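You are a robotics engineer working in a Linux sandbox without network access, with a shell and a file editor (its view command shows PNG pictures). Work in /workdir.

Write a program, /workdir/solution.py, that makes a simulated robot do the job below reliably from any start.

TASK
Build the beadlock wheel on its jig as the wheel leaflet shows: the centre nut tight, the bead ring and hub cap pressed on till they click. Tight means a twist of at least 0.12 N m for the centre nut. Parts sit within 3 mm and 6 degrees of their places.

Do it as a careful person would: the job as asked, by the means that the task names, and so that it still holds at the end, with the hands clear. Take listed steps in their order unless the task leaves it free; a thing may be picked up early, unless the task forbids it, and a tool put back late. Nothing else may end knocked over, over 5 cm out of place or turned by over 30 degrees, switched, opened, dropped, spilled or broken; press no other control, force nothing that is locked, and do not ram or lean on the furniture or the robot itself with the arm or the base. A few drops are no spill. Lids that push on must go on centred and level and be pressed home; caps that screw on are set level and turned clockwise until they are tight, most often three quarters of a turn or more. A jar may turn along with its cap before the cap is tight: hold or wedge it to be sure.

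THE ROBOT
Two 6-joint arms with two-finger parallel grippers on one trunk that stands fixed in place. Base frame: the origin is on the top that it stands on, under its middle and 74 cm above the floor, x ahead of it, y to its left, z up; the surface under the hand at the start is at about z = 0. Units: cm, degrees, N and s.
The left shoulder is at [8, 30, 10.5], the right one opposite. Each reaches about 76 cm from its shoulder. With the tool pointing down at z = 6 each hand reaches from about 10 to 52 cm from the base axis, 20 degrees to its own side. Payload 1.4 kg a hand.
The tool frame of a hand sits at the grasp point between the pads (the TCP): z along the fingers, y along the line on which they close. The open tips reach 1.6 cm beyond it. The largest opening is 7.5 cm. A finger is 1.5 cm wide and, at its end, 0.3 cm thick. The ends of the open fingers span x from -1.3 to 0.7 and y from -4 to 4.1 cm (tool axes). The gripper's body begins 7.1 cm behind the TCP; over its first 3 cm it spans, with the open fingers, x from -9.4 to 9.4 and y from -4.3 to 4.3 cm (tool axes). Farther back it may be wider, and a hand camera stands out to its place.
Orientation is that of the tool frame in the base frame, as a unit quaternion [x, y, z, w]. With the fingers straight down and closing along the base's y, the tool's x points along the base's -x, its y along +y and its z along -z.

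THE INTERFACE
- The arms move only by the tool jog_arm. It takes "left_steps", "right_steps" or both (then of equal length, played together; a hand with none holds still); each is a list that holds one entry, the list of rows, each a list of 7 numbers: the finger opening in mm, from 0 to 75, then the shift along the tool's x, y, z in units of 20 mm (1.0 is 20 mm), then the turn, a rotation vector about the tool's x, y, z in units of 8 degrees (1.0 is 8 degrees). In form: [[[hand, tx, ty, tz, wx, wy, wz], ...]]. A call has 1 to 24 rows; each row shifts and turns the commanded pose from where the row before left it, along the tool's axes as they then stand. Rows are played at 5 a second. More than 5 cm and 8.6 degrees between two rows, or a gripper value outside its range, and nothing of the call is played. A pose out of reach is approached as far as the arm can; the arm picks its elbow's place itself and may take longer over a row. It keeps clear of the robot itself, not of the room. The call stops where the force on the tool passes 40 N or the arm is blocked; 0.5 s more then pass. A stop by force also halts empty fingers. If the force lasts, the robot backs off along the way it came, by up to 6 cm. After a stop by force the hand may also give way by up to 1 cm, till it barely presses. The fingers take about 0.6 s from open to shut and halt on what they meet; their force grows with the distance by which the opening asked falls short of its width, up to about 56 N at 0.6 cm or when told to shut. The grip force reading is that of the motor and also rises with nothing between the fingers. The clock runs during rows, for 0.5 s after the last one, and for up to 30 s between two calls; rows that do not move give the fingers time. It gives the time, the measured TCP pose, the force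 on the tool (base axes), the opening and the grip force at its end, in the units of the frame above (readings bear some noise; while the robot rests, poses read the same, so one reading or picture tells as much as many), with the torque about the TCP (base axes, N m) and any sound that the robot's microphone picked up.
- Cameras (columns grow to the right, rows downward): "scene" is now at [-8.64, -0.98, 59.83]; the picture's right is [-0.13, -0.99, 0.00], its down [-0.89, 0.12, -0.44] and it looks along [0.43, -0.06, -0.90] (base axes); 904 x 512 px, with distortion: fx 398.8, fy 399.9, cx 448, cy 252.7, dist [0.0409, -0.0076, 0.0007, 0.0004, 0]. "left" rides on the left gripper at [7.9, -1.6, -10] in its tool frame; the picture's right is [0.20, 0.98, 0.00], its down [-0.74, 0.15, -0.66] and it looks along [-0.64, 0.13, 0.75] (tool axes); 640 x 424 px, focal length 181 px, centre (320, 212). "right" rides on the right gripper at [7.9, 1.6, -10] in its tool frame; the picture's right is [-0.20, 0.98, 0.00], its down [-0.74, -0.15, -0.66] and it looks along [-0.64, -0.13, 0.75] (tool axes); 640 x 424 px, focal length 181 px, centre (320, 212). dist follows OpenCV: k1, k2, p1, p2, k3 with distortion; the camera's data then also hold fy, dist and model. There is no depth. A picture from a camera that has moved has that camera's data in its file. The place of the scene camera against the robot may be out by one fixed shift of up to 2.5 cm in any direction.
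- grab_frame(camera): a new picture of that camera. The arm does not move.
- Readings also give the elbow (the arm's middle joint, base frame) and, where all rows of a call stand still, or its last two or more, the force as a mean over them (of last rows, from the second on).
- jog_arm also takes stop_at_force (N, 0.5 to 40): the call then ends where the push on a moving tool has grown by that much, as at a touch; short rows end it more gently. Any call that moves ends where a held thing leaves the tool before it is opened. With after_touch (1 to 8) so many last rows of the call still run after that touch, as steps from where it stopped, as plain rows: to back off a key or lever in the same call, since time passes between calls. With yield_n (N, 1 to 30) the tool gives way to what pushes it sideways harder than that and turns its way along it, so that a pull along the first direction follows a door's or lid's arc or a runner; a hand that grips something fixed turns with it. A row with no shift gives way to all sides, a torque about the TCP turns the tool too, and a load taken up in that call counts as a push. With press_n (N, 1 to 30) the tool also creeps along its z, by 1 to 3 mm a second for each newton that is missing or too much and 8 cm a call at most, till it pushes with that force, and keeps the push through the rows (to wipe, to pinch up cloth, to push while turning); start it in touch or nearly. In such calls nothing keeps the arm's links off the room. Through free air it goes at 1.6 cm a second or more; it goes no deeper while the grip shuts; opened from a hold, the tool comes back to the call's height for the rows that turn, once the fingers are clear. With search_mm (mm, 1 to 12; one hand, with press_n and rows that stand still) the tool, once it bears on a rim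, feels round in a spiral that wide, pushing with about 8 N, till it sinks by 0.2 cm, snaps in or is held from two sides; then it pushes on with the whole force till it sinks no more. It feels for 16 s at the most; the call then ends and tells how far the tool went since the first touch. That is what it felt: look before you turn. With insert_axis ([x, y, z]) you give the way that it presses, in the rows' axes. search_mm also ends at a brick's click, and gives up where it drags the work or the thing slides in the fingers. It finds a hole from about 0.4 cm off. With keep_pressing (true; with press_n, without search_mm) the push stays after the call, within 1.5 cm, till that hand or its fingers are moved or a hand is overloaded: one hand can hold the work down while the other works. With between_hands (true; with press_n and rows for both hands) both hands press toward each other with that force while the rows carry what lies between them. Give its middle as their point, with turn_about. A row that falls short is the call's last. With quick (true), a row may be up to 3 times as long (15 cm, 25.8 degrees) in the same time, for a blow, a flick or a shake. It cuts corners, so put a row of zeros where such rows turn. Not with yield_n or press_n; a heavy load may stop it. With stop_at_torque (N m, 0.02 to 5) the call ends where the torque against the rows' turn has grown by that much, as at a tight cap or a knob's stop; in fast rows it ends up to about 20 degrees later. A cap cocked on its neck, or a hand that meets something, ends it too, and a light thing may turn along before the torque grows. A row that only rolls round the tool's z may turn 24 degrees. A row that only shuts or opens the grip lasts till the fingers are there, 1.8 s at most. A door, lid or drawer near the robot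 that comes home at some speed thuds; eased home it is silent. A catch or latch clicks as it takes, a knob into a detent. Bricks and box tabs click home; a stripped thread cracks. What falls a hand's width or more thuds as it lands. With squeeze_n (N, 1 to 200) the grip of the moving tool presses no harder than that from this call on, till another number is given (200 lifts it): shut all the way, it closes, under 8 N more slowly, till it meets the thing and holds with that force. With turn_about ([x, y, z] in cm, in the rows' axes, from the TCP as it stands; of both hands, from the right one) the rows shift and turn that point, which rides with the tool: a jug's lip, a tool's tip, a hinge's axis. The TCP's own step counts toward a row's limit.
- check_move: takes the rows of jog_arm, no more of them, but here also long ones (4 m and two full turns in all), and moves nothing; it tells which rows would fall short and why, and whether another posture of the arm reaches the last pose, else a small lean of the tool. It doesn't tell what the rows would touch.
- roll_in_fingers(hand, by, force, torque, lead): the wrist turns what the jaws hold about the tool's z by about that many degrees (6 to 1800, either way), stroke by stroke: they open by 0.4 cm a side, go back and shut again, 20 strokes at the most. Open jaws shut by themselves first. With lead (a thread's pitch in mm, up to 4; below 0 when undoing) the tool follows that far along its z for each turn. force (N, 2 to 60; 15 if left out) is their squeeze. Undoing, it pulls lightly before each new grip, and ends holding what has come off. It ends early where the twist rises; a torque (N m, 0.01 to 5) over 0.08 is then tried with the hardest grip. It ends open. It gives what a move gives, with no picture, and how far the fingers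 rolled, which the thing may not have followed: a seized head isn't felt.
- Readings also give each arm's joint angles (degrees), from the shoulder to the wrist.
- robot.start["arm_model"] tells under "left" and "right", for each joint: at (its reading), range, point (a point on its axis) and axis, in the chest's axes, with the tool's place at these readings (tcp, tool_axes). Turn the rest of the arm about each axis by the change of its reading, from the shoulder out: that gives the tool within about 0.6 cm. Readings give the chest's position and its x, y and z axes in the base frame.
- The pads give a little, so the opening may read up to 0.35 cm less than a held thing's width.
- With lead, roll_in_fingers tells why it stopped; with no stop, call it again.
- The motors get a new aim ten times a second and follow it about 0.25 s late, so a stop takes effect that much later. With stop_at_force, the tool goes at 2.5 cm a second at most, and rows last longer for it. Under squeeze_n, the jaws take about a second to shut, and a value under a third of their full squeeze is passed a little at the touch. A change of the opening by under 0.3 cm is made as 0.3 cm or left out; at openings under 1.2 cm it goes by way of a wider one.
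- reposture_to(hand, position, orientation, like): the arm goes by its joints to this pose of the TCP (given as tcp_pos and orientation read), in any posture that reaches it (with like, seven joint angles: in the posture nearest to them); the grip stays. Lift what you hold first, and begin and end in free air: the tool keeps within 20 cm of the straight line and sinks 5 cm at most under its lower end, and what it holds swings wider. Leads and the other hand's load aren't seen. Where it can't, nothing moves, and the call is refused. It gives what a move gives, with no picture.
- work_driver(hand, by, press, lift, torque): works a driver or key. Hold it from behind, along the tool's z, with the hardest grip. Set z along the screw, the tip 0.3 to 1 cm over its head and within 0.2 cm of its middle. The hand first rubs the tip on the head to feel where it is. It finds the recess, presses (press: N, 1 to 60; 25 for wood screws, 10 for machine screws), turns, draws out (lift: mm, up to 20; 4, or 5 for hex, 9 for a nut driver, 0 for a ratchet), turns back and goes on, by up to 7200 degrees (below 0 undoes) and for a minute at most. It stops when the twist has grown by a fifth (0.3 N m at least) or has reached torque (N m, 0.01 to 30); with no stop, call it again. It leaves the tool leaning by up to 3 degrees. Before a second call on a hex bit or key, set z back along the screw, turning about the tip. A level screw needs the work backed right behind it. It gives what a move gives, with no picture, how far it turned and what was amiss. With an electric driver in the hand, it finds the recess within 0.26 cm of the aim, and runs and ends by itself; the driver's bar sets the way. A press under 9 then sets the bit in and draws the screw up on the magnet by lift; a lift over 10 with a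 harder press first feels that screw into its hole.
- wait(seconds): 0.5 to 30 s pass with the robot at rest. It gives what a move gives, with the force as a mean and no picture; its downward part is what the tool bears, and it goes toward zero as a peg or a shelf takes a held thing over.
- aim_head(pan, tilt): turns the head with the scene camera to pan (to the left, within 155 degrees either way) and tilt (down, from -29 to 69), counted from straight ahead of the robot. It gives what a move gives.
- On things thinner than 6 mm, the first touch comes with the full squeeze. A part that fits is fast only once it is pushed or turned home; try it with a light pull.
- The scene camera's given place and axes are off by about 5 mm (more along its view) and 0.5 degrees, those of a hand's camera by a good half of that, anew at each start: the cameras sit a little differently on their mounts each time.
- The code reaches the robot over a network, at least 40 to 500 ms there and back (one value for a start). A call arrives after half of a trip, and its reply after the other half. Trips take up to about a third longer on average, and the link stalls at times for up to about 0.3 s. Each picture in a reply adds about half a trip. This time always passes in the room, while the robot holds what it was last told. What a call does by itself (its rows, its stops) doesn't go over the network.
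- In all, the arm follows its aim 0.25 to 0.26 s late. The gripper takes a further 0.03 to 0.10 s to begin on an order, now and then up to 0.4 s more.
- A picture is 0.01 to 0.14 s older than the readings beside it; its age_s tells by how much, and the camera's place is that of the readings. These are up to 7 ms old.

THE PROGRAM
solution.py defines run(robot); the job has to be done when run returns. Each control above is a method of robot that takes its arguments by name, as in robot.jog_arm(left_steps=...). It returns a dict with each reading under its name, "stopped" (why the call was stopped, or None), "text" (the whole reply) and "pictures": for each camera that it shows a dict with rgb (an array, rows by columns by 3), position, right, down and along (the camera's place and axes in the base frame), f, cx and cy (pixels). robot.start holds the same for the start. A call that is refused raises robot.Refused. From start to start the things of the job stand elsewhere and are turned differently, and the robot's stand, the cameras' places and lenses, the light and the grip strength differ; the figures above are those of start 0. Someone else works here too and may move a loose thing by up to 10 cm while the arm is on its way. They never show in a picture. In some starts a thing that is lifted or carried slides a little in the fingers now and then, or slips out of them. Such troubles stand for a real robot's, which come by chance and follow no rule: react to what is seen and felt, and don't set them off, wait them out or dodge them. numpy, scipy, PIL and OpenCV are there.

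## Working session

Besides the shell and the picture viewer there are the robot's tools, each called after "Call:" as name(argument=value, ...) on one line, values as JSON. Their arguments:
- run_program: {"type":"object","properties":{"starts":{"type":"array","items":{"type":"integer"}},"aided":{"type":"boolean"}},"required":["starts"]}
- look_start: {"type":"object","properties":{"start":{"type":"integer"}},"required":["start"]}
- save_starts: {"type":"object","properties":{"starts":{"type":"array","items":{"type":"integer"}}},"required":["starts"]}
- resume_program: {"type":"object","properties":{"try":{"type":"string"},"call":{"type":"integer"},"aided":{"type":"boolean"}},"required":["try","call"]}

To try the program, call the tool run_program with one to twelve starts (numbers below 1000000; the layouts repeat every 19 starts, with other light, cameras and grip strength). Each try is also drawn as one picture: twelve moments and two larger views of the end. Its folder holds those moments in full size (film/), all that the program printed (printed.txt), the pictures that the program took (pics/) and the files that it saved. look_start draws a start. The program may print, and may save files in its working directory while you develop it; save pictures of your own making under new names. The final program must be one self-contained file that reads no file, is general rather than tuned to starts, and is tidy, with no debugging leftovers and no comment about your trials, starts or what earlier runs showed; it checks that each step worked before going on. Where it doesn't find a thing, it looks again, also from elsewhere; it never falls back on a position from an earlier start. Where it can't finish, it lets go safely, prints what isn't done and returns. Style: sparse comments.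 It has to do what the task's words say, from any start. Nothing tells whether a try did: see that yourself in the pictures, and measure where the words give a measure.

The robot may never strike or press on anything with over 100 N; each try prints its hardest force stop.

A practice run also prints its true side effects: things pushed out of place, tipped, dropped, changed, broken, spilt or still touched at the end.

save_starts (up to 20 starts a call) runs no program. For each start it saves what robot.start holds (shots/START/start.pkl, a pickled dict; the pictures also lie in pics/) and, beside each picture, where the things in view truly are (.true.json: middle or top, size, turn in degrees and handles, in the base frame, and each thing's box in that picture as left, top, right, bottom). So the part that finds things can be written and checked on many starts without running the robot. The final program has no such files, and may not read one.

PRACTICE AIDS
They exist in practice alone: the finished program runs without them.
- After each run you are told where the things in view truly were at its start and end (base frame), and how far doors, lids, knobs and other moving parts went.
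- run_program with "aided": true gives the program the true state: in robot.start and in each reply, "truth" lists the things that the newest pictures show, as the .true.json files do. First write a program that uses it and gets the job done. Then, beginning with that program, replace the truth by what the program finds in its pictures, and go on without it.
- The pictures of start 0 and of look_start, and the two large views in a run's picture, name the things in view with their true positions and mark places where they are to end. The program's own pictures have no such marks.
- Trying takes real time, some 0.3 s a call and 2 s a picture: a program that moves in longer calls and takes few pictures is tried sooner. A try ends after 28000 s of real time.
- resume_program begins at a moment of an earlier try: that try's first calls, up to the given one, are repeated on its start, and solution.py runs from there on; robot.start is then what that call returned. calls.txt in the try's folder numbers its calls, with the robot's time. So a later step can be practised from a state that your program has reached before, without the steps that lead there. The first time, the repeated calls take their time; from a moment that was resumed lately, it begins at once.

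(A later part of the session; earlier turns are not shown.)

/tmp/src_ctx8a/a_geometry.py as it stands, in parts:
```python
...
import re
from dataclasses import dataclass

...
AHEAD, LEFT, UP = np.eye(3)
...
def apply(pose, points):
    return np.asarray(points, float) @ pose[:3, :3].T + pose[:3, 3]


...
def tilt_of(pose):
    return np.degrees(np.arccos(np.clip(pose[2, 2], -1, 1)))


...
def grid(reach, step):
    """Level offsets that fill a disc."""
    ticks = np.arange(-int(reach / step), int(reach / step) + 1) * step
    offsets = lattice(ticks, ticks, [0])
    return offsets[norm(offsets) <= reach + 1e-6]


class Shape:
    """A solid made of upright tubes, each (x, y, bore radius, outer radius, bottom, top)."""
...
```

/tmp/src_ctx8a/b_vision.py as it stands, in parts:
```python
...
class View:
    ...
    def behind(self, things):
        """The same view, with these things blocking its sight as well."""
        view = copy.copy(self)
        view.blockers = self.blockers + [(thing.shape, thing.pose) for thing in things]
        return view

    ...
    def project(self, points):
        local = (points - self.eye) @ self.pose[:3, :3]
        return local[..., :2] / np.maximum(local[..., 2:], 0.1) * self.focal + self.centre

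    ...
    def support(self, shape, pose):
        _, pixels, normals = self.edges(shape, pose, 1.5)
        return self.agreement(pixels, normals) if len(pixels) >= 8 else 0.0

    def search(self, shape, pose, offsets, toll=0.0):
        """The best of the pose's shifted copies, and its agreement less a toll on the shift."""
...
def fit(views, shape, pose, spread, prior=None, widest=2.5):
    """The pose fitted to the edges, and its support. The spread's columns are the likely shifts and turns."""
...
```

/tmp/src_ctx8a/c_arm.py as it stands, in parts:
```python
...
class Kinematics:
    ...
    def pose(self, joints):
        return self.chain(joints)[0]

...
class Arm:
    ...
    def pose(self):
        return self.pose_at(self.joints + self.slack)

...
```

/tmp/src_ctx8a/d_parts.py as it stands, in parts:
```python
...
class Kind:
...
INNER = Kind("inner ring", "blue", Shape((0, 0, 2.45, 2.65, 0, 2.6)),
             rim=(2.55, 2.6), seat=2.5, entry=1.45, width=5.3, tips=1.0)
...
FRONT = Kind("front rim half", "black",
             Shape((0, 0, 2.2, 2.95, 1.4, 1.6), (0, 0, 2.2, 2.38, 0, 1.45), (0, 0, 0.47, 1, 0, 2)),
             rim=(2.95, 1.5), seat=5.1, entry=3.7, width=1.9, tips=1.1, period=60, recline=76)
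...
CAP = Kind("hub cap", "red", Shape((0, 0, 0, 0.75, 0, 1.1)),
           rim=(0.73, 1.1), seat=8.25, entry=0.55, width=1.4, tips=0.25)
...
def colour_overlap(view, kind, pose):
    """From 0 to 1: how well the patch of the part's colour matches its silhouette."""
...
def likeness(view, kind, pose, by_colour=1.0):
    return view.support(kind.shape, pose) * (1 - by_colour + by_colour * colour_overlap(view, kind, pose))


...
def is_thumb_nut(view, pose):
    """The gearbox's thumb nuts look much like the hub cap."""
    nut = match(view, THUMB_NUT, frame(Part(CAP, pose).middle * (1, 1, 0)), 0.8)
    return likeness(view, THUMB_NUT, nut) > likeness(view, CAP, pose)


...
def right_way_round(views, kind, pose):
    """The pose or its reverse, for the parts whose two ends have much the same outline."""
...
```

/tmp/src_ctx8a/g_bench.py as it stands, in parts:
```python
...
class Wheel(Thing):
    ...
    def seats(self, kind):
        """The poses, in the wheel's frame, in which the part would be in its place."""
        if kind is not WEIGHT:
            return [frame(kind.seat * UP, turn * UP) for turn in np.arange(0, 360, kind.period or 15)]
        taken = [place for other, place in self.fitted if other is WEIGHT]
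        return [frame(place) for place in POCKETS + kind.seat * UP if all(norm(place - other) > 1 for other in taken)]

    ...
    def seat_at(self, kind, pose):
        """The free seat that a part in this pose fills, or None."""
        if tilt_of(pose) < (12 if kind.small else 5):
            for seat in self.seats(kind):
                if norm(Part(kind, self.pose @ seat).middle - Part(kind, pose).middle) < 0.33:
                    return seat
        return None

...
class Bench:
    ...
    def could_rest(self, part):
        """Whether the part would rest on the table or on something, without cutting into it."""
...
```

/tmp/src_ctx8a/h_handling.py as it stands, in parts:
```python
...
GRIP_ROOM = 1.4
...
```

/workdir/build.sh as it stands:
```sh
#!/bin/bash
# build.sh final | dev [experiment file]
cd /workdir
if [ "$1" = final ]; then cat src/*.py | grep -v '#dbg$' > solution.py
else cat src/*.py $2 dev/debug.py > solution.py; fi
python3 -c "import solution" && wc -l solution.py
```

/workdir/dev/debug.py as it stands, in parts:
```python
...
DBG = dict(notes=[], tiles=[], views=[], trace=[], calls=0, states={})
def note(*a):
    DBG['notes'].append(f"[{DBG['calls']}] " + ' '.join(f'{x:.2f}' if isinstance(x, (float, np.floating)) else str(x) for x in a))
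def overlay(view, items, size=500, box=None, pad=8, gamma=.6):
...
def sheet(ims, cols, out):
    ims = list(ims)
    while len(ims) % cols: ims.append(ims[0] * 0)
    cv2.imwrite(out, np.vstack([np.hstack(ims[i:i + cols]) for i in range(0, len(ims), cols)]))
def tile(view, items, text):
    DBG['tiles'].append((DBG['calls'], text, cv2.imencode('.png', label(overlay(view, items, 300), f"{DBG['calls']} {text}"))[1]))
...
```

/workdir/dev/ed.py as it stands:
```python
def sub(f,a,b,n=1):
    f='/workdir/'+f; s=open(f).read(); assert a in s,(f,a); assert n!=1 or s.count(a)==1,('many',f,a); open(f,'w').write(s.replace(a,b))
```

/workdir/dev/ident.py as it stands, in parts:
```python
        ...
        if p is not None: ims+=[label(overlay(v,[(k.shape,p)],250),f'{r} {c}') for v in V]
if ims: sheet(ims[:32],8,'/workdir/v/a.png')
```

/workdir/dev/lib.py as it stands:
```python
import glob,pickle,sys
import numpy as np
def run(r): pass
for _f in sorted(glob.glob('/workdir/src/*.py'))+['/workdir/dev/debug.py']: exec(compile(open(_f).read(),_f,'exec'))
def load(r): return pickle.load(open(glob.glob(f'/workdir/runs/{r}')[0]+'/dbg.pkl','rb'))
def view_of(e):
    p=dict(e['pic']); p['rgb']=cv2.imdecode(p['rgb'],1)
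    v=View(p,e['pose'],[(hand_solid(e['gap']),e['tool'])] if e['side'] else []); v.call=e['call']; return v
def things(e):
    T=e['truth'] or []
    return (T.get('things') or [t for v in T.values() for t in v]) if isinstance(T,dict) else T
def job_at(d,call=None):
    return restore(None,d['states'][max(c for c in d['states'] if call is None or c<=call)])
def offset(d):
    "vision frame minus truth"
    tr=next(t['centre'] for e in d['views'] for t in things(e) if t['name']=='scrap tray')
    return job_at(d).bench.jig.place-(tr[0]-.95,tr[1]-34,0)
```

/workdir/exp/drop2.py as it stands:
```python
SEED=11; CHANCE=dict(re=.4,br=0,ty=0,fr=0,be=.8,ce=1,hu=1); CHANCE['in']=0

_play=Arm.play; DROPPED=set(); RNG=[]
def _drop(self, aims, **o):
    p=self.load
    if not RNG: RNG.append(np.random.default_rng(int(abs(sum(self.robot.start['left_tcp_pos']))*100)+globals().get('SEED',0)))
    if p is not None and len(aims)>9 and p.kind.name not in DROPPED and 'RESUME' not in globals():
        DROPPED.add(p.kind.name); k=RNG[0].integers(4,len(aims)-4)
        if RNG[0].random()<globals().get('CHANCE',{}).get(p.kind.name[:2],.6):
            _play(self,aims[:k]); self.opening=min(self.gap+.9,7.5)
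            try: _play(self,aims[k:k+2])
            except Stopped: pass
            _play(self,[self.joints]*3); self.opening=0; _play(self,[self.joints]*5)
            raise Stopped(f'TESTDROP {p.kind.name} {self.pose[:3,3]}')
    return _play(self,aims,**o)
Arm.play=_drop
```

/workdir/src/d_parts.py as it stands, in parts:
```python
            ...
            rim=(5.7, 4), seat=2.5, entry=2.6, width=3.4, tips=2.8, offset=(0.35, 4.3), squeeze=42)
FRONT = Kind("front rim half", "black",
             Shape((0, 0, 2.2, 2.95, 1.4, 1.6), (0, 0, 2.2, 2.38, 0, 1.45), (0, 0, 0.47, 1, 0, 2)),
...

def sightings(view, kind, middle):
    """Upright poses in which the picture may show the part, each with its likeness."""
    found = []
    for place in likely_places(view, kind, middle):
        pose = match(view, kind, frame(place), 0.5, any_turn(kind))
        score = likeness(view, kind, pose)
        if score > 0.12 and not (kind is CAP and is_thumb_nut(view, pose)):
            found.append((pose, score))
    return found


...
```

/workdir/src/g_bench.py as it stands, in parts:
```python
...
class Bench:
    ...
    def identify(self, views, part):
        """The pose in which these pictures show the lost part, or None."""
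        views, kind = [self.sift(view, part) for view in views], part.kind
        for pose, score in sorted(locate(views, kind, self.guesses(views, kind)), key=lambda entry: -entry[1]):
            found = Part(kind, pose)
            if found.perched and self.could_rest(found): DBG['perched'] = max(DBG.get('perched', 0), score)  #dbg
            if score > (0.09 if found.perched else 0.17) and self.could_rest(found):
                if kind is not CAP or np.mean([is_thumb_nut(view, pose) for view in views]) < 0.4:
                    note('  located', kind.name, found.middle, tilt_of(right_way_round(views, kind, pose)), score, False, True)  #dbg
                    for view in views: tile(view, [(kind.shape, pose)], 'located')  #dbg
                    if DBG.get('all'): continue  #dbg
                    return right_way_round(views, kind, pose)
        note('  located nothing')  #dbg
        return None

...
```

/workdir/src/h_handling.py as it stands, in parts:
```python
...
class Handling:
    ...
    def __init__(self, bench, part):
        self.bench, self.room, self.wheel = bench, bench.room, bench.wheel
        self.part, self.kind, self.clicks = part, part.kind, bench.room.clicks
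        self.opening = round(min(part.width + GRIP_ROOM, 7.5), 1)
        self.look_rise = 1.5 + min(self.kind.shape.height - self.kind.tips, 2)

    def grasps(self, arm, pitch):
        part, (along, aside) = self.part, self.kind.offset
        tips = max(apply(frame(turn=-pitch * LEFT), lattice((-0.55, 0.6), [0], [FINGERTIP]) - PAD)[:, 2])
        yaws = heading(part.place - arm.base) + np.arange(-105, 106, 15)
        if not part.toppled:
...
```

```bash
cd /workdir; cat src/b_vision.py
```

```text
# ---------------------------------------------------------------- pictures

class View:
    """A picture, the pose of its camera (right, down, along) and the solids that block its sight."""

    def __init__(self, picture, pose, blockers=()):
        rgb = np.ascontiguousarray(picture["rgb"])
        self.focal = np.array([picture["f"], picture.get("fy", picture["f"])])
        self.centre = np.array([picture["cx"], picture["cy"]]) - 0.5
        if picture.get("dist") is not None:
            lens = np.array([[self.focal[0], 0, self.centre[0]], [0, self.focal[1], self.centre[1]], [0, 0, 1]])
            rgb = cv2.undistort(rgb, lens, np.array(picture["dist"], float))
        self.image = cv2.GaussianBlur(rgb.astype(np.float32), (0, 0), 0.6)
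        self.size = np.array(rgb.shape[1::-1])
        self.pose, self.blockers = pose, list(blockers)
        self.colours = self.colour_masks()

    @staticmethod
    def reported_pose(picture):
        axes = np.array([picture["right"], picture["down"], picture["along"]], float).T
        return frame(picture["position"], Rotation.from_matrix(axes).as_matrix())

    @property
    def eye(self):
        return self.pose[:3, 3]

    def behind(self, things):
        """The same view, with these things blocking its sight as well."""
        view = copy.copy(self)
        view.blockers = self.blockers + [(thing.shape, thing.pose) for thing in things]
        return view

    def discounting(self, parts):
        """The same view, with these parts marked in their colours' masks as telling nothing."""
        view = copy.copy(self)
        view.colours = copy.deepcopy(self.colours)
        for part in parts:
            mask = view.colours[part.kind.colour]
            spots = np.argwhere(mask > 0)
            mask[tuple(spots[part.hides(self.eye, self.on_level(spots[:, ::-1], 0), -0.25)].T)] = -1
        return view

    def colour_masks(self):
        """Masks of the parts' colours, judged against the grey of the table."""
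        spots = self.image[::4, ::4].reshape(-1, 3)
        greyish = spots[(spots.min(1) > 0.7 * spots.max(1)) & (spots[:, 1] >= np.median(spots[:, 1]))]
        balanced = (self.image + 3) / (np.median(greyish, axis=0) if len(greyish) else 150)
        red, green, blue = np.moveaxis(balanced, 2, 0)
        masks = {"red": (green < 0.55 * red) & (blue > 0.6 * green),
                 "brass": (blue < 0.68 * green) & (green < 1.05 * red) & (green > 0.45 * red),
                 "blue": red < 0.72 * blue,
                 "black": (balanced.max(2) < 0.45) & (balanced.min(2) > 0.55 * balanced.max(2)),
                 "grey": (green > 0.3) & (balanced.min(2) > 0.55 * balanced.max(2))}
        return {name: mask.astype(np.float32) for name, mask in masks.items()}

    def project(self, points):
        local = (points - self.eye) @ self.pose[:3, :3]
        return local[..., :2] / np.maximum(local[..., 2:], 0.1) * self.focal + self.centre

    def on_level(self, pixels, z):
        flat = (np.asarray(pixels, float) - self.centre) / self.focal
        rays = np.concatenate([flat, np.ones_like(flat[..., :1])], axis=-1) @ self.pose[:3, :3].T
        return self.eye + rays * (z - self.eye[2]) / np.minimum(rays[..., 2:], -1e-3)

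    def pixel_size(self, point):
        return max((point - self.eye) @ self.pose[:3, 2], 2.0) / self.focal[0]

    def sample(self, pixels, image=None):
        image = self.image if image is None else image
        flat = pixels.reshape(-1, 2).astype(np.float32)
        rows = np.resize(flat, (len(flat) // 512 + 1, 512, 2))
        values = cv2.remap(image, rows, None, cv2.INTER_LINEAR, borderMode=cv2.BORDER_REPLICATE)
        return values.reshape(-1, *image.shape[2:])[:len(flat)].reshape(pixels.shape[:-1] + image.shape[2:])

    def shows(self, points):
        pixels = self.project(points)
        seen = ((pixels > 3) & (pixels < self.size - 4)).all(1)
        for solid, pose in self.blockers:
            back = inverse(pose)
            seen &= ~solid.hides(apply(back, self.eye), apply(back, points))
        return seen

    def edges(self, shape, pose, gap=2.0):
        """The shape's visible edge points in its own frame, with their pixels and normals in the picture."""
        local, tangents = shape.outline(apply(inverse(pose), self.eye), gap * self.pixel_size(pose[:3, 3]))
        seen = self.shows(apply(pose, local))
        local, tangents = local[seen], tangents[seen]
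        pixels = self.project(apply(pose, local))
        along = unit(self.project(apply(pose, local + 0.01 * tangents)) - pixels)
        return local, pixels, along[:, ::-1] * (1, -1)

    def contrast(self, pixels, normals):
        a, b = self.sample(pixels + 0.7 * normals), self.sample(pixels - 0.7 * normals)
        return norm(a - b) / np.sqrt((a + b).mean(-1) + 30)

    def agreement(self, pixels, normals):
        """From 0 to 1: how well the picture bears out these edges."""
        across, along = self.contrast(pixels, normals), self.contrast(pixels, normals[..., ::-1] * (1, -1))
        return ((across - along) / (across + along + 0.5)).mean(-1)

    def support(self, shape, pose):
        _, pixels, normals = self.edges(shape, pose, 1.5)
        return self.agreement(pixels, normals) if len(pixels) >= 8 else 0.0

    def search(self, shape, pose, offsets, toll=0.0):
        """The best of the pose's shifted copies, and its agreement less a toll on the shift."""
        local, _, normals = self.edges(shape, pose)
        if len(local) < 8:
            return pose, 0.0
        skip = len(local) // 130 + 1
        scores = self.agreement(self.project(apply(pose, local[::skip]) + offsets[:, None]), normals[::skip])
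        scores = scores - toll * norm(offsets)
        return nudged(pose, offsets[scores.argmax()]), scores.max()

    def nearest_edges(self, pixels, normals, reach):
        """How far along each normal the picture has an edge, and how sure that edge is."""
        steps = np.arange(-reach, reach + 0.01, 0.25)
        contrast = self.contrast(pixels[:, None] + normals[:, None] * steps[:, None], normals[:, None])
        contrast = cv2.GaussianBlur(contrast, (7, 1), 1.5, borderType=cv2.BORDER_REPLICATE)
        peaks = (contrast[:, 1:-1] >= contrast[:, :-2]) & (contrast[:, 1:-1] > contrast[:, 2:])
        best = (contrast[:, 1:-1] * peaks * np.exp(-1.5 * (steps[1:-1] / reach) ** 2)).argmax(1)
        rows = np.arange(len(pixels))
        before, peak, after = (contrast[rows, best + k] for k in range(3))
        fraction = np.clip((before - after) / np.minimum(before - 2 * peak + after, -1e-6) / 2, -1, 1)
        return steps[best + 1] + 0.25 * fraction, peaks[rows, best] * peak ** 2 / (peak ** 2 + 1)

    def misfit(self, shape, pose, reach):
        """The normal equations of the shift and turn that bring the shape's edges onto the picture's."""
        local, pixels, normals = self.edges(shape, pose, 1.5)
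        if len(local) < 8:
            return np.zeros((6, 6)), np.zeros(6)
        misses, weights = self.nearest_edges(pixels, normals, reach)
        weights = weights / (1 + (misses / (0.4 * reach)) ** 2) / 0.6 ** 2
        moved = [self.project(apply(nudged(pose, step[:3], step[3:]), local)) for step in np.eye(6) * 0.01]
        slopes = ((np.array(moved) - pixels) * normals).sum(-1) / 0.01
        return slopes * weights @ slopes.T, slopes @ (weights * misses)


def fit(views, shape, pose, spread, prior=None, widest=2.5):
    """The pose fitted to the edges, and its support. The spread's columns are the likely shifts and turns."""
    prior = pose if prior is None else prior
    spread = np.diag(spread) if np.ndim(spread) == 1 else spread
    amounts = np.linalg.lstsq(spread, np.concatenate(difference(pose, prior)), rcond=1e-6)[0]
    for reach in (reach for reach in (12, 9, 7, 5, 3.5, 2.5, 2.0, 1.5, 1.5, 1.25, 1.25) if reach <= widest):
        stiffness, pull = map(sum, zip(*(view.misfit(shape, pose, reach) for view in views)))
        amounts += np.linalg.solve(spread.T @ stiffness @ spread + np.eye(len(amounts)), spread.T @ pull - amounts)
        pose = nudged(prior, *(spread @ amounts).reshape(2, 3))
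    return pose, np.mean([view.support(shape, pose) for view in views])
```

```bash
cd /workdir/dev; cat > t.py <<'E'
from lib import *
HUB=Kind("hub","black",Shape(FRONT.shape.tubes[-1]))
for r in sorted(glob.glob('/workdir/runs/03[67]*/dbg.pkl'))[:14]:
    r=r.split('/')[-2]; d=load(r); out=[]
    for prev,k in (('tyre',FRONT),('front rim half',FRONT)):
        cs=[int(l[1:l.index(']')]) for l in d['notes'] if f'seated {prev}' in l]
        if not cs: continue
        c=cs[-1]; b=job_at(d,c-(prev!='tyre')).bench
        e=[e for e in d['views'] if e['call']==c][-1]; v=view_of(e)
        v=v.behind([b.wheel]); p=b.wheel.pose@b.wheel.seats(k)[0]
        q,_=fit([v],k.shape,p,[0.2,0.2,0.2,2,2,2],widest=5)
        out.append(f"{prev[:5]} like {likeness(v,k,q):.2f} hub {colour_overlap(v,HUB,p):.2f} {colour_overlap(v,HUB,q):.2f}")
    print(r,*out,sep=' | ')
E
python3 t.py
```

```text
036_start20 | tyre like 0.17 hub 0.70 0.65 | front like 0.27 hub 0.93 0.92
036_start25 | tyre like 0.15 hub 0.65 0.62 | front like 0.15 hub 0.96 0.97
036_start30 | tyre like 0.08 hub 0.68 0.69 | front like 0.37 hub 0.90 0.90
036_start32 | tyre like 0.17 hub 0.58 0.56 | front like 0.22 hub 0.79 0.80
036_start35 | tyre like 0.15 hub 0.65 0.57 | front like 0.24 hub 0.67 0.71
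036_start37 | tyre like 0.15 hub 0.67 0.59 | front like 0.10 hub 0.95 0.97
037_start23 | tyre like 0.15 hub 0.54 0.46 | front like 0.23 hub 0.93 0.94
037_start24 | tyre like 0.11 hub 0.72 0.73 | front like 0.15 hub 0.96 0.98
037_start26 | tyre like 0.12 hub 0.61 0.57 | front like 0.20 hub 0.99 0.98
037_start27 | tyre like 0.14 hub 0.67 0.55 | front like 0.21 hub 0.14 0.17
037_start31 | tyre like 0.10 hub 0.71 0.76 | front like 0.22 hub 0.94 0.93
037_start33 | tyre like 0.12 hub 0.80 0.81 | front like 0.21 hub 0.92 0.89
037_start34 | tyre like 0.19 hub 0.74 0.69 | front like 0.15 hub 0.99 0.99
037_start36 | tyre like 0.18 hub 0.65 0.61 | front like 0.24 hub 0.98 0.98
```

```bash
cd /workdir/dev; cat > t.py <<'E'
from lib import *
HUB=Kind("hub","black",Shape(FRONT.shape.tubes[-1])); ims=[[],[]]
for r in sorted(glob.glob('/workdir/runs/03[67]*/dbg.pkl'))[:14]:
    r=r.split('/')[-2]; d=load(r); out=[]
    for i,(prev,k) in enumerate((('tyre',FRONT),('front rim half',FRONT))):
        cs=[int(l[1:l.index(']')]) for l in d['notes'] if f'seated {prev}' in l]
        c=cs[-1]; b=job_at(d,c-(prev!='tyre')).bench
        e=[e for e in d['views'] if e['call']==c][-1]; v=view_of(e)
        v=v.behind([b.wheel]); p=b.wheel.pose@b.wheel.seats(k)[0]
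        q,_=fit([v],k.shape,p,[0.2,0.2,0.2,2,2,2],widest=5)
        out.append(f"{prev[:5]} like {likeness(v,k,q):.2f} hub {v.support(HUB.shape,q):.2f} {v.search(HUB.shape,q,grid(.15,.05))[1]:.2f}")
        px=v.project(apply(p,1.5*UP)); ims[i].append(overlay(v,[],230,box=(*px,48)))
    print(r,*out,sep=' | ')
sheet(ims[0][:7]+ims[1][:7]+ims[0][7:]+ims[1][7:],7,'/workdir/v/a.png')
E
python3 t.py
```

```text
036_start20 | tyre like 0.17 hub 0.05 0.03 | front like 0.27 hub 0.21 0.23
036_start25 | tyre like 0.15 hub 0.12 0.17 | front like 0.15 hub 0.06 0.08
036_start30 | tyre like 0.08 hub -0.00 0.02 | front like 0.37 hub 0.25 0.31
036_start32 | tyre like 0.17 hub 0.15 0.15 | front like 0.22 hub 0.26 0.29
036_start35 | tyre like 0.15 hub 0.11 0.12 | front like 0.24 hub 0.22 0.28
036_start37 | tyre like 0.15 hub 0.09 0.10 | front like 0.10 hub 0.13 0.16
037_start23 | tyre like 0.15 hub 0.06 0.08 | front like 0.23 hub 0.25 0.24
037_start24 | tyre like 0.11 hub -0.04 0.01 | front like 0.15 hub 0.12 0.12
037_start26 | tyre like 0.12 hub 0.15 0.20 | front like 0.20 hub 0.17 0.20
037_start27 | tyre like 0.14 hub 0.09 0.10 | front like 0.21 hub 0.23 0.22
037_start31 | tyre like 0.10 hub 0.05 0.09 | front like 0.22 hub 0.22 0.26
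037_start33 | tyre like 0.12 hub 0.01 0.04 | front like 0.21 hub 0.07 0.13
037_start34 | tyre like 0.19 hub 0.01 0.07 | front like 0.15 hub 0.11 0.21
037_start36 | tyre like 0.18 hub 0.08 0.12 | front like 0.24 hub 0.18 0.22
```

View /workdir/v/a.png

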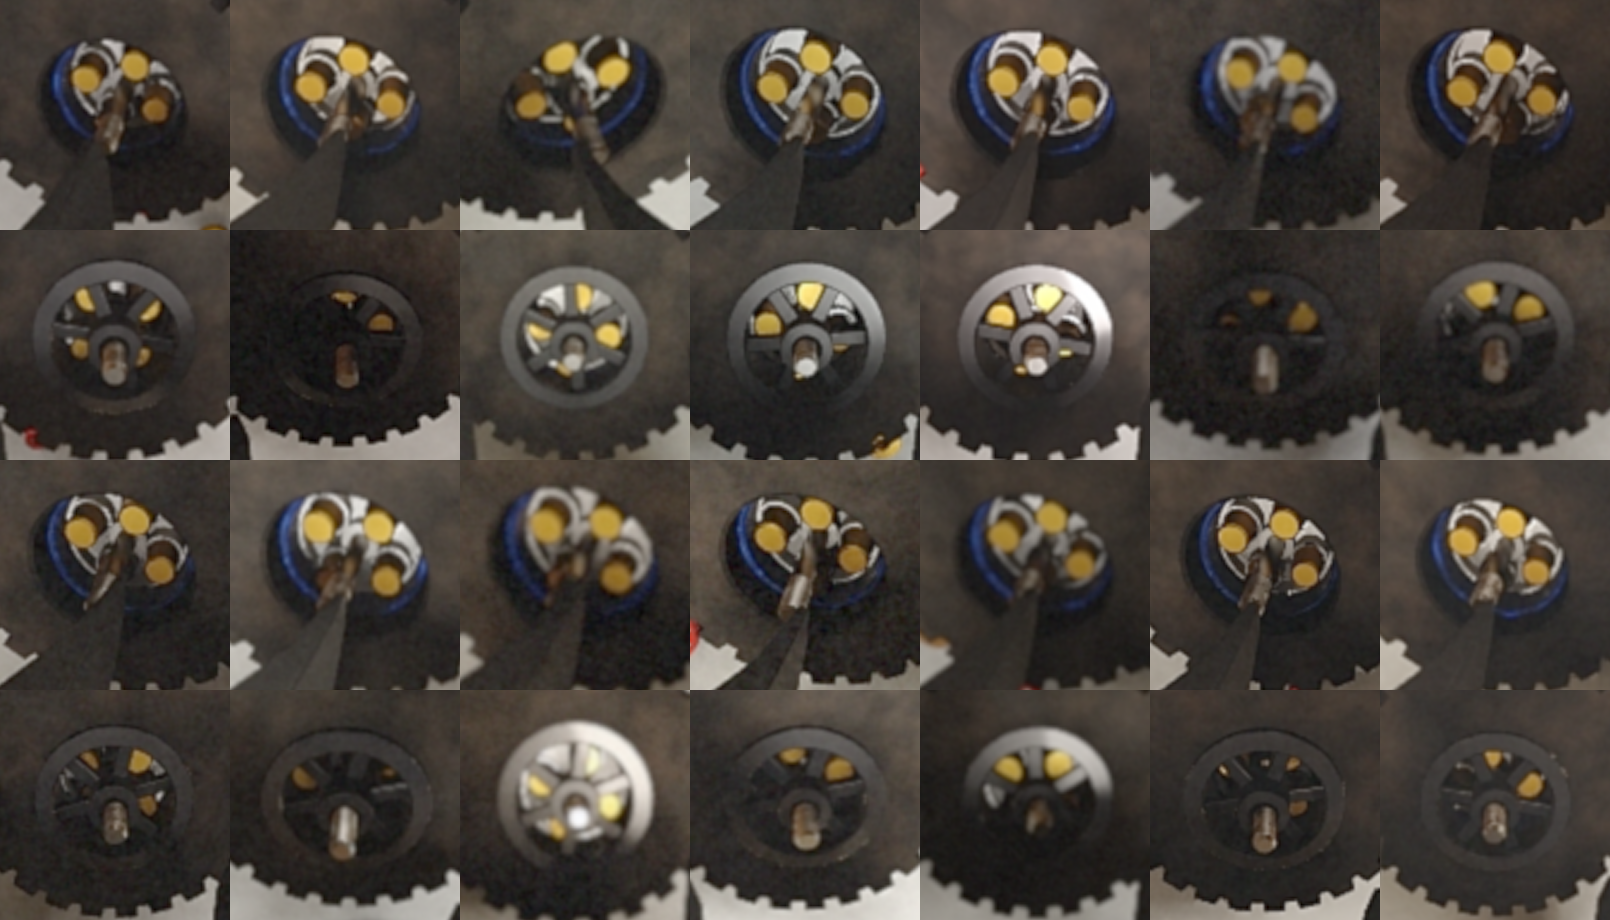

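```bash
cd /workdir/dev; cat > t.py <<'E'
from lib import *
B=Kind("b","blue",FRONT.shape)
for r in sorted(glob.glob('/workdir/runs/03[67]*/dbg.pkl'))[:14]:
    r=r.split('/')[-2]; d=load(r); out=[]
    for i,(prev,k) in enumerate((('tyre',FRONT),('front rim half',FRONT))):
        cs=[int(l[1:l.index(']')]) for l in d['notes'] if f'seated {prev}' in l]
        c=cs[-1]; b=job_at(d,c-(prev!='tyre')).bench
        e=[e for e in d['views'] if e['call']==c][-1]; v=view_of(e)
        v=v.behind([b.wheel]); p=b.wheel.pose@b.wheel.seats(k)[0]
        q,_=fit([v],k.shape,p,[0.2,0.2,0.2,2,2,2],widest=5)
        out.append(f"{prev[:5]} like {likeness(v,k,q):.2f} blue {colour_overlap(v,B,p):.3f} {colour_overlap(v,B,q):.3f}")
    print(r,*out,sep=' | ')
# search pictures
for r,c in (('034_start14',348),('034_start15',341),('034_start16',418),('034_start16',496),('034_start17',331),('034_start6',540),('035_start29',270),('039_start40',374),('039_start47',392),('039_start49',266),('042_start42',237)):
    d=load(r); b=job_at(d,c-1).bench; E=[e for e in d['views'] if e['call']<=c][-4:]; V=[view_of(e).behind([b.wheel]) for e in E]
    p=b.wheel.pose@b.wheel.seats(FRONT)[0]; q,_=fit(V,FRONT.shape,p,[0.6,0.6,0.6,12,12,12],widest=5)
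    print(r,c,np.array([likeness(v,FRONT,q) for v in V]),np.array([colour_overlap(v,B,q) for v in V]),b.wheel.seat_at(FRONT,q) is not None)
E
python3 t.py
```

```text
036_start20 | tyre like 0.17 blue 0.126 0.144 | front like 0.27 blue 0.000 0.000
036_start25 | tyre like 0.15 blue 0.229 0.233 | front like 0.15 blue 0.006 0.011
036_start30 | tyre like 0.08 blue 0.127 0.172 | front like 0.37 blue 0.000 0.000
036_start32 | tyre like 0.17 blue 0.219 0.268 | front like 0.22 blue 0.000 0.000
036_start35 | tyre like 0.15 blue 0.224 0.276 | front like 0.24 blue 0.000 0.000
036_start37 | tyre like 0.15 blue 0.208 0.219 | front like 0.10 blue 0.000 0.000
037_start23 | tyre like 0.15 blue 0.207 0.228 | front like 0.23 blue 0.006 0.000
037_start24 | tyre like 0.11 blue 0.220 0.232 | front like 0.15 blue 0.000 0.000
037_start26 | tyre like 0.12 blue 0.171 0.243 | front like 0.20 blue 0.000 0.000
037_start27 | tyre like 0.14 blue 0.234 0.297 | front like 0.21 blue 0.000 0.000
037_start31 | tyre like 0.10 blue 0.175 0.217 | front like 0.22 blue 0.000 0.000
037_start33 | tyre like 0.12 blue 0.177 0.214 | front like 0.21 blue 0.000 0.000
037_start34 | tyre like 0.19 blue 0.180 0.201 | front like 0.15 blue 0.000 0.000
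037_start36 | tyre like 0.18 blue 0.245 0.277 | front like 0.24 blue 0.000 0.000
034_start14 348 [0.18 0.19 0.09 0.02] [0.37 0.24 0.26 0.01] True
034_start15 341 [0.08 0.11 0.08 0.04] [0.24 0.26 0.18 0.11] True
034_start16 418 [0.06 0.06 0.06 0.05] [0.06 0.07 0.05 0.05] True
034_start16 496 [-0.02  0.14  0.    0.02] [0. 0. 0. 0.] True
034_start17 331 [ 0.11  0.04 -0.01  0.14] [0.01 0.01 0.01 0.01] True
034_start6 540 [0.27 0.36 0.42 0.24] [0. 0. 0. 0.] True
035_start29 270 [0.06 0.19 0.08 0.08] [0.26 0.2  0.22 0.25] True
039_start40 374 [0.09 0.04 0.06 0.09] [0.02 0.12 0.06 0.07] True
039_start47 392 [0.   0.3  0.14 0.12] [0.   0.06 0.1  0.18] True
039_start49 266 [0.06 0.08 0.09 0.06] [0.07 0.12 0.   0.03] True
042_start42 237 [0.   0.19 0.14 0.  ] [0.   0.19 0.19 0.  ] True
```

```bash
cd /workdir; head -30 src/a_geometry.py; cat > dev/t2.py <<'E'
from ed import sub
sub('d_parts','''def sightings(view, kind, middle):''','''def is_lookalike(views, kind, pose):
    """The tyre's open mouth looks much like the front half, except that the inner ring shows in it."""
    if kind is FRONT:
        return np.mean([colour_overlap(view, replace(FRONT, colour=INNER.colour), pose) for view in views]) > 0.045
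    return kind is CAP and np.mean([is_thumb_nut(view, pose) for view in views]) > 0.4


def sightings(view, kind, middle):''')
sub('g_bench','''            if score > (0.09 if found.perched else 0.17) and self.could_rest(found):
                if kind is not CAP or np.mean([is_thumb_nut(view, pose) for view in views]) < 0.4:
                    note('  located', kind.name, found.middle, tilt_of(right_way_round(views, kind, pose)), score, False, True)  #dbg
                    for view in views: tile(view, [(kind.shape, pose)], 'located')  #dbg
                    if DBG.get('all'): continue  #dbg
                    return right_way_round(views, kind, pose)
''','''            likely = score > (0.09 if found.perched else 0.17)
            if likely and self.could_rest(found) and not is_lookalike(views, kind, pose):
                note('  located', kind.name, found.middle, tilt_of(right_way_round(views, kind, pose)), score, False, True)  #dbg
                for view in views: tile(view, [(kind.shape, pose)], 'located')  #dbg
                if DBG.get('all'): continue  #dbg
                return right_way_round(views, kind, pose)
''')
sub('h_handling','''        self.opening = round(min(part.width + GRIP_ROOM, 7.5), 1)
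        self.look_rise = 1.5 + min(self.kind.shape.height - self.kind.tips, 2)
''','''        self.look_rise = 1.5 + min(self.kind.shape.height - self.kind.tips, 2)

    @property
    def opening(self):
        return round(min(self.part.width + GRIP_ROOM, 7.5), 1)
''')
sub('a_geometry','from dataclasses import dataclass','from dataclasses import dataclass, replace')
E
cd dev; cat ed.py; python3 t2.py; cd ..; cat src/c_arm.py
```

```text
"""Builds the beadlock wheel on its jig. Lengths are in cm, angles in degrees, in the base frame."""
import collections
import copy
import functools
import itertools
import re
from dataclasses import dataclass

import cv2
import numpy as np
from scipy.spatial import ConvexHull
from scipy.spatial.transform import Rotation

AHEAD, LEFT, UP = np.eye(3)


class Failure(Exception):
    """A step did not work."""


class Missing(Failure):
    """A part is nowhere to be seen."""


class Stopped(Failure):
    """The robot ended a move early."""


# ---------------------------------------------------------------- geometry

def sub(f,a,b,n=1):
    f='/workdir/'+f; s=open(f).read(); assert a in s,(f,a); assert n!=1 or s.count(a)==1,('many',f,a); open(f,'w').write(s.replace(a,b))


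# ---------------------------------------------------------------- arms

FINGERTIP = 1.6
# Sections of a finger in the tool frame: z, least x, greatest x, thickness.
FINGER = np.array([(1.48, -0.55, 0.56, 0.24), (-1.37, -2.72, 0.71, 0.66), (-6.5, -4.85, 0.62, 2.9)])
HAND_BODY = np.vstack([lattice(np.linspace(-9.4, 2.9, 8), np.linspace(-4.3, 4.3, 6), (-7.1, -10)),
                       lattice((6, 8.5, 11), (-4, -1.3, 1.3, 4), (-8.3, -12.5)),
                       compass(12) * 5 + (-4.4, 0, -16), compass(12) * 8 + (-4.4, 0, -22)])


def tool_turn(yaw, pitch=0):
    """The fingers point down, tipped forward by the pitch; the camera looks along the yaw."""
    return rotation(yaw * UP) @ rotation(-pitch * LEFT) @ np.diag([-1.0, 1, -1])


def finger_pieces(gap):
    return [[(x, side * (gap / 2 + y), z) for z, *xs, thickness in sections for x in xs for y in (0, thickness)]
            for sections in (FINGER[:2], FINGER[1:]) for side in (-1, 1)]


def hand_solid(gap):
    half = max(gap / 2 + 3, 5)
    return Hulls(*finger_pieces(gap), lattice((-9.4, 2.9), (-half, half), (-25, -6.5)))


@functools.lru_cache
def hand_skin(gap):
    points = [HAND_BODY]
    for z in (FINGERTIP, 1.2, 0.8, 0.3, -0.4, -1.3, -2.3, -3.5, -5, -6.5):
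        back, front, thickness = (np.interp(-z, -FINGER[:, 0], column) for column in FINGER.T[1:])
        points += [lattice(np.linspace(back, front, 5), (gap / 2, gap / 2 + thickness), [z]) * (1, side, 1)
                   for side in (-1, 1)]
    return np.vstack(points)


class Kinematics:
    JOINTS = [0, 1, 3, 4, 5, 6]

    def __init__(self, model, chest):
        self.zero = np.array(model["at"])[self.JOINTS]
        self.limits = np.array(model["range"])[self.JOINTS]
        self.points = apply(chest, model["point"])[self.JOINTS]
        self.axes = unit(model["axis"])[self.JOINTS] @ chest[:3, :3].T
        self.tool = chest @ frame(model["tcp"], Rotation.from_matrix(np.transpose(model["tool_axes"])).as_matrix())
        along = np.linalg.lstsq(self.axes[4:].T, self.points[5] - self.points[4], rcond=None)[0]
        self.wrist = self.points[5] - along[1] * self.axes[5]
        self.base = self.points[0] * (1, 1, 0)

    def chain(self, joints):
        """The tool's pose, and a point on each joint's axis and that axis."""
        carry, points, axes = np.eye(4), [], []
        for point, axis, angle in zip(self.points, self.axes, joints - self.zero):
            points.append(apply(carry, point))
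            axes.append(carry[:3, :3] @ axis)
            turn = rotation(axis * angle)
            carry = carry @ frame(point - turn @ point, turn)
        return carry @ self.tool, np.array(points), np.array(axes)

    def pose(self, joints):
        return self.chain(joints)[0]

    def solve(self, pose):
        """Joint angles for the pose, elbow up; the elbow comes out straight where the pose is too far."""
        points, axes, hinge = self.points, self.axes, self.axes[1]
        carry = pose @ inverse(self.tool)
        wrist = apply(carry, self.wrist) - points[0]
        swing = turn_between(np.cross(hinge, UP), wrist, axes[0])
        back = rotation(-swing * axes[0])
        wrist, turn = back @ wrist + points[0], back @ carry[:3, :3]
        last = turn @ axes[5]
        fifth = unit(np.cross(hinge, last)) * np.sign(np.linalg.det([hinge, axes[5], axes[4]]))
        pitch = turn_between(axes[4], fifth, hinge)
        pitched = rotation(pitch * hinge)
        lean = turn_between(pitched @ axes[5], last, fifth)
        roll = turn_between(rotation(lean * fifth) @ pitched @ self.tool[:3, 0], turn @ self.tool[:3, 0], last)
        span = wrist - pitched @ (self.wrist - points[3]) - points[1]
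        upper, fore = points[2] - points[1], points[3] - points[2]
        cosine = (span @ span - upper @ upper - fore @ fore) / (2 * norm(upper) * norm(fore))
        elbow = np.degrees(np.arccos(np.clip(cosine, -1, 1))) - turn_between(upper, fore, hinge)
        shoulder = turn_between(upper + rotation(elbow * hinge) @ fore, span, hinge)
        return wrap(self.zero + (swing, shoulder, elbow, pitch - shoulder - elbow, lean, roll))

    def blend(self, readings, pose):
        """The joint angles that best suit both their own coarse readings and the tool's."""
        joints = np.array(readings)[self.JOINTS]
        tool, points, axes = self.chain(joints)
        trust = np.repeat([1.9, 0.6], 3)
        slopes = np.hstack([np.radians(np.cross(axes, tool[:3, 3] - points)), axes]) * trust
        misses = np.concatenate(difference(pose, tool)) * trust
        return joints + np.linalg.solve(slopes @ slopes.T + np.eye(6), slopes @ misses)

    def margin(self, joints):
        return min((joints - self.limits[:, 0]).min(), (self.limits[:, 1] - joints).min())

    def gravity(self, joints):
        """Roughly the torque of the links' weight on each joint, in N m."""
        tool, points, axes = self.chain(joints)
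        centres = np.array([points[0], points[1:3].mean(0), points[2:4].mean(0), *points[4:], apply(tool, (-3, 0, -8))])
        weights = np.triu(np.tile([0, 1.4, 1.0, 0.45, 0.4, 0.8], (6, 1))) * 0.0981
        levers = weights @ centres - weights.sum(1)[:, None] * points
        return (np.cross(levers, -UP) * axes).sum(1)


class Arm:
    """Moves one arm in true poses: its errors and its joints' friction are allowed for."""

    # Joint offsets, sag per N m, and the camera's shift and turn on its mount.
    USUAL_ERRORS = np.array([0, 0, 0, 0, 0, 0, 0, 0.03, 0.17, 0.2, 0.35, 0, 0, 0, 0, 0, 0, 0])
    ERROR_SPREAD = np.array([1, 1, 1, 2.5, 2.5, 2.5, 0.01, 0.02, 0.07, 0.1, 0.15, 0.01, 0.04, 0.04, 0.05, 0.2, 0.2, 0.2])
    BACKLASH = np.array([0.12, 0, 0, 0, 0.03, 0.04])
    DEAD_BAND = np.array([0.14, 0.25, 0.25, 0.25, 0.18, 0.2])
    STIFFNESS = np.radians([80, 80, 80, 10, 10, 10])

    def __init__(self, robot, side):
        self.robot, self.side, start = robot, side, robot.start
        chest = frame(start["chest position"], Rotation.from_matrix(np.transpose(start["chest axes"])).as_matrix())
        self.kinematics = Kinematics(start["arm_model"][side], chest)
        self.base = self.kinematics.base
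        self.errors, self.stance = self.USUAL_ERRORS, frame()
        self.slack, self.sounds = np.zeros(6), []
        self.joints = self.aim = self.kinematics.zero
        self.read(start)
        self.aim = self.joints
        self.mount = inverse(self.kinematics.pose(self.joints)) @ View.reported_pose(start["pictures"][side])
        self.opening = 7.5
        self.load = self.grip = None

    def read(self, reply):
        turn = Rotation.from_quat(reply[self.side + "_orientation"]).as_matrix()
        joints = self.kinematics.blend(reply[self.side + "_joint angles"], frame(reply[self.side + "_tcp_pos"], turn))
        self.slack = np.clip(self.slack - (joints - self.joints), -self.BACKLASH, self.BACKLASH)
        self.joints = joints
        self.gap = reply[self.side + "_finger_gap"]
        self.force = np.array(reply[self.side + "_wrist_force"])
        self.torque = np.array(reply[self.side + "_ft_torque"])
        self.sounds += re.findall("[a-z]+", str(reply.get("heard") or ""))
        self.reply = reply  #dbg

    def bent(self, joints, errors):
        return joints + errors[:6] + errors[6:12] * self.kinematics.gravity(joints)

    def pose_at(self, joints):
        return self.stance @ self.kinematics.pose(self.bent(joints, self.errors))

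    def camera_on_tool(self, errors):
        return frame(errors[12:15], errors[15:]) @ self.mount

    @property
    def pose(self):
        return self.pose_at(self.joints + self.slack)

    def solve(self, pose):
        """What the joints read when the tool truly is at the pose."""
        true = self.kinematics.solve(inverse(self.stance) @ pose)
        guess = true - self.errors[:6]
        return guess + true - self.bent(guess, self.errors)

    def margin(self, pose):
        return self.kinematics.margin(self.solve(pose))

    def snapshot(self):
        return self.robot.grab_frame(camera=self.side)["pictures"][self.side], self.joints + self.slack, self.gap

    def view(self, picture, joints, gap):
        tool = self.pose_at(joints)
        return View(picture, tool @ self.camera_on_tool(self.errors), [(hand_solid(gap), tool)])

    def look(self):
        return keep(self, self.view(*self.snapshot()))  #dbg
        return self.view(*self.snapshot())

    def row(self, start, end):
        shift, turn = difference(inverse(start) @ end, np.eye(4))
        return [float(self.opening * 10), *(shift / 2).tolist(), *(turn / 8).tolist()]

    def rows(self, aims):
        poses = [self.kinematics.pose(self.aim)]
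        for aim in aims:
            poses += line(poses[-1], self.kinematics.pose(aim), 4.5)
        return list(map(self.row, poses, poses[1:]))

    def may_go(self, start, goal):
        """Whether the robot, which keeps clear of itself, would let the tool go from the start to the goal."""
        poses = [self.kinematics.pose(joints) for joints in (self.aim, self.solve(start), self.solve(goal))]
        answer = self.robot.check_move(**{self.side + "_steps": [list(map(self.row, poses, poses[1:]))]})
        note('  check', answer["text"][:200])  #dbg
        return not re.search(r"no clear posture|short: row 2", answer["text"])

    def play(self, aims, **options):
        """Commands these joint angles one after the other."""
        if min(map(self.kinematics.margin, aims)) < -1.9:
            raise Failure(f"a move is out of the {self.side} arm's reach")
        aims = np.clip(aims, *(self.kinematics.limits + (0.3, -0.3)).T)
        rows = self.rows(aims)
        for first in range(0, len(rows), 24):
            try:
                reply = self.robot.jog_arm(**{self.side + "_steps": [rows[first:first + 24]]}, **options)
            except self.robot.Refused as refusal:
                raise Failure(f"a move was refused: {refusal}") from refusal
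            self.read(reply)
            trouble = reply["stopped"] or next((key for key in reply if "out of reach" in key), None)
            if trouble:
                self.aim = self.joints
                note('STOP', trouble, self.pose[:3, 3], self.force, self.torque, self.gap)  #dbg
                raise Stopped(trouble)
        self.aim = aims[-1]
        trace(self, len(rows), options)  #dbg

    def follow(self, poses, free=True, **options):
        """Leads each joint by its dead band. A move through free air also shows how far the command has drifted."""
        aims, aim, last = [], self.aim, self.joints + self.slack
        for pose in poses:
            joints = self.solve(pose)
            sense = np.sign(joints - last) * (np.abs(joints - last) > 0.08)
            aim = np.where(sense, joints + sense * (self.DEAD_BAND + self.BACKLASH), aim)
            last = np.where(sense, joints, last)
            aims.append(aim)
        moved = aim != self.aim
        self.play(aims + [aim], **options)
        drift = self.joints + self.slack - last
        if free and np.abs(drift).max() > 1.2 and norm(self.force) < 4:
            note('RESYNC', drift, self.force)  #dbg
            self.aim = self.aim + drift
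            self.move(poses[-1], free=False)
        elif free:
            self.aim = self.aim + 0.5 * moved * np.clip(drift, -0.8, 0.8)

    def move(self, goal, stride=1.0, **options):
        self.follow(eased(self.pose, line(self.pose, goal, stride)), **options)

    def settle(self, goal, tolerance=0.06, sway=0.3):
        """The joints stick over short ways, so each try takes a run-up."""
        for _ in range(4):
            miss = difference(self.pose, goal)[0]
            note('  settle', miss * 10, difference(self.pose, goal)[1])  #dbg
            if norm(miss * (1, 1, 0.3)) < tolerance and norm(difference(self.pose, goal)[1]) < 0.7:
                break
            across = unit(np.cross(goal[:3, 3] - self.base, UP))
            aside = sway * np.sign(miss @ across) * (abs(miss @ across) > 0.6 * tolerance)
            start = nudged(goal, 0.7 * UP + aside * across)
            self.follow(line(self.pose, start, 1.5) + [start] + eased(start, line(start, goal, 0.4)))

    def set_fingers(self, opening, **options):
        """First takes the lead off the joints, which would creep meanwhile."""
        self.play([self.joints])
        self.opening = min(opening, 7.5)
        self.play([self.aim] * 2, **options)

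    def press(self, pose, force):
        """Pushes straight down with the fingertips, which rest on something at about this pose."""
        joints = self.solve(pose)
        tool, points, axes = self.kinematics.chain(joints)
        torques = np.cross(axes, apply(tool, FINGERTIP * UP) - points) @ -UP * force / 100
        aim = joints + torques / self.STIFFNESS
        self.play([*np.linspace(self.aim, aim, 4)[1:], aim])Traceback (most recent call last):
  File "/workdir/dev/t2.py", line 2, in <module>
    sub('d_parts','''def sightings(view, kind, middle):''','''def is_lookalike(views, kind, pose):
    ~~~^^^^^^^^^^^^^^^^^^^^^^^^^^^^^^^^^^^^^^^^^^^^^^^^^^^^^^^^^^^^^^^^^^^^^^^^^^^^^^^^^^^^^^^^^^^
        """The tyre's open mouth looks much like the front half, except that the inner ring shows in it."""
        ^^^^^^^^^^^^^^^^^^^^^^^^^^^^^^^^^^^^^^^^^^^^^^^^^^^^^^^^^^^^^^^^^^^^^^^^^^^^^^^^^^^^^^^^^^^^^^^^^^^
    ...<4 lines>...
    
    
    def sightings(view, kind, middle):''')
    ^^^^^^^^^^^^^^^^^^^^^^^^^^^^^^^^^^^^^^
  File "/workdir/dev/ed.py", line 2, in sub
    f='/workdir/'+f; s=open(f).read(); assert a in s,(f,a); assert n!=1 or s.count(a)==1,('many',f,a); open(f,'w').write(s.replace(a,b))
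                       ~~~~^^^
FileNotFoundError: [Errno 2] No such file or directory: '/workdir/d_parts'
```

```bash
cd /workdir/dev; grep -c is_lookalike ../src/*.py | grep -v ':0'; sed -i -E "s/sub\('([a-j]_[a-z]+)'/sub('src\/\1.py'/" t2.py; python3 t2.py; grep -n "is_lookalike\|def opening\|import dataclass" ../src/*.py; timeout 550 python3 ident.py '03[459]*' front 2 2>&1 | cut -c1-170
```

```text
../src/a_geometry.py:7:from dataclasses import dataclass, replace
../src/d_parts.py:213:def is_lookalike(views, kind, pose):
../src/g_bench.py:265:            if likely and self.could_rest(found) and not is_lookalike(views, kind, pose):
../src/h_handling.py:21:    def opening(self):
start14 348 truth [37.6  7.2  1. ] 0 OK  front rim half [37.82  7.35  1.  ] 0.00 0.36 False True perched 0 31
start14 370 truth [37.7  7.1  1. ] 0 OK  front rim half [37.83  7.2   1.  ] 0.00 0.28 False True perched 0 32
start15 341 truth [39.6  7.7  1. ] 0 OK  front rim half [39.63  7.69  1.  ] 0.00 0.42 False True perched 0 29
start16 358 truth [23.   3.1  8.8] 38 no  nothing perched 0 29
start16 369 truth [23.   3.1  8.8] 38 no  nothing perched 0 31
start17 331 truth [27.9  4.   7.1] 4 OK  front rim half [28.    4.07  7.4 ] 7.00 0.20 False True perched 0 43
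_start6 540 truth [24.5 -0.5  6.1] 0 OK  front rim half [24.52 -0.41  6.41] 2.56 0.29 False True perched 0 31
start29 270 truth [17.  13.8  1. ] 0 OK  front rim half [16.79 13.67  1.  ] 0.00 0.26 False True perched 0 35
start40 374 truth [30.1  3.5  8.5] 25 OK  front rim half [30.83  3.05  8.29] 23.55 0.26 False True perched 0 31
start47 392 truth [ 43.5 -13.7   1. ] 0 OK  front rim half [ 43.31 -13.88   1.  ] 0.00 0.39 False True perched 0 34
start49 266 truth [ 25.8 -10.9   8.8] 57 OK  front rim half [ 25.85 -10.77   8.82] 56.37 0.26 False True perched 0 29
```

```bash
cd /workdir; sed -e '1s/.*/SEED=21; CHANCE=dict(re=0,br=.6,ty=0,fr=.3,be=.7,ce=.7,hu=.7); CHANCE["in"]=.2/' -e 's/k=RNG\[0\].integers(4,len(aims)-4)/k=RNG[0].integers(3,max(5,int(len(aims)*.6)))/' exp/drop2.py > exp/drop3.py; head -1 exp/drop3.py; cd dev; timeout 500 python3 mock.py 2>&1 | tail -22 | cut -c1-150; cd ..; ./build.sh dev exp/drop3.py
```

```text
SEED=21; CHANCE=dict(re=0,br=.6,ty=0,fr=.3,be=.7,ce=.7,hu=.7); CHANCE["in"]=.2
0 lr re:l-0 br:r-0 br:r8 br:l-0 br:r-0 in:l-8L2.0 ty:l-0 fr:l-0 be:l16 ce:r8 hu:r8 904 5 8
1 r re:r-0 br:r-0 br:r-0 br:r-0 br:r-0 in:r-0 ty:r-0 fr:r-0 be:r-0 ce:r-0 hu:r-0 740 0 4
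2 lr re:r-0 br:l-0 br:r-0 br:l-0 br:l-0 in:l-0 ty:l-0 fr:l8 be:l8 ce:l8 hu:r8 848 2 9
3 lr re:l8 br:l-0 br:r-0 br:r8 br:l16 in:l-0 ty:l-0 fr:l-8L3.2 be:l-8 ce:l8 hu:r8 854 5 9
4 lr re:r-0L4.3 br:r-0 br:r-0 br:l-0 br:l-0 in:l-8L2.2 ty:l-0 fr:r-0 be:l-0 ce:r-0 hu:r-0 837 6 9
5 lr re:l-8L2.2 br:r-0 br:r-0 br:l-0 br:r-0 in:l-8L0.8 ty:l-0 fr:l-0 be:r-0 ce:r-0 hu:l-0 943 14 10
6 lr re:l-0 br:r-0 br:r-0 br:r-0 br:r-8 in:l-0 ty:l-0 fr:r8 be:r-0 ce:l8 hu:r-16L3.9 1044 20 10
7 lr re:l-0 br:l-0 br:r-0 br:r8 br:l-0 in:l-0 ty:l-0 fr:l16 be:r8 ce:r8 hu:r8 840 1 8
8 lr re:l-0 br:l16 br:l-8L3.7 br:r-0 br:r8 in:l-0 ty:l-0 fr:l-16 be:r8 ce:l-0 hu:l-0 887 4 10
9 lr re:r-0 br:r-0 br:r8 br:l8 br:r-0 in:l-0 ty:l-0 fr:r8 be:l-0 ce:r8 hu:r8 955 0 8
10 lr re:r-0 br:r-32c9L1.7 br:r-0 br:r-0 br:r-0 in:l-0 ty:l-0 fr:l8 be:r-0 ce:l-8 hu:r8 945 6 9
11 r re:r-16c5L3.3 br:r-0 br:r-0 br:r-0 br:r-0 in:r-0 ty:r-0 fr:r-8 be:r-0 ce:r-0 hu:r-0 773 8 6
12 lr re:r-0 br:r-8L3.5 br:r-0 br:r-0 br:r-0 in:l8 ty:l8 fr:r-0 be:r-0 ce:r-0 hu:r-0 855 8 10
13 lr re:l-0 br:l-0 br:l-0 br:r-0L2.5 br:r-0 in:l-0 ty:l-0 fr:r8L4.2 be:r8 ce:r-0 hu:r-0L4.3 827 14 9
14 lr re:l-8L2.8 br:r-0 br:r8 br:r8 br:r-0 in:r-0 ty:l-0 fr:l-8 be:r8 ce:l-0 hu:r8 956 6 10
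15 lr re:l-0 br:l-0 br:r-0 br:l-0 br:r8 in:r-0 ty:l-0 fr:l-0 be:r8 ce:l-0 hu:l8 905 0 10
16 lr re:l-0 br:r-0 br:r-0 br:r8 br:l-0 in:l-16c7L0.3 ty:l-0 fr:l-8c5L1.9 be:l-0 ce:r8 hu:l-0 936 13 10
17 lr re:r16 br:r-0 br:r8 br:l-0 br:l-0 in:l-0 ty:l-0 fr:r8 be:l-0L4.0 ce:l-0 hu:l-0 829 2 8
18 lr re:r8 br:r8 br:r-0 br:r-0 br:r-0 in:l-0 ty:l-0 fr:l-0L4.5 be:r8 ce:r32c8L2.9 hu:r8 905 12 9
2096 solution.py
```

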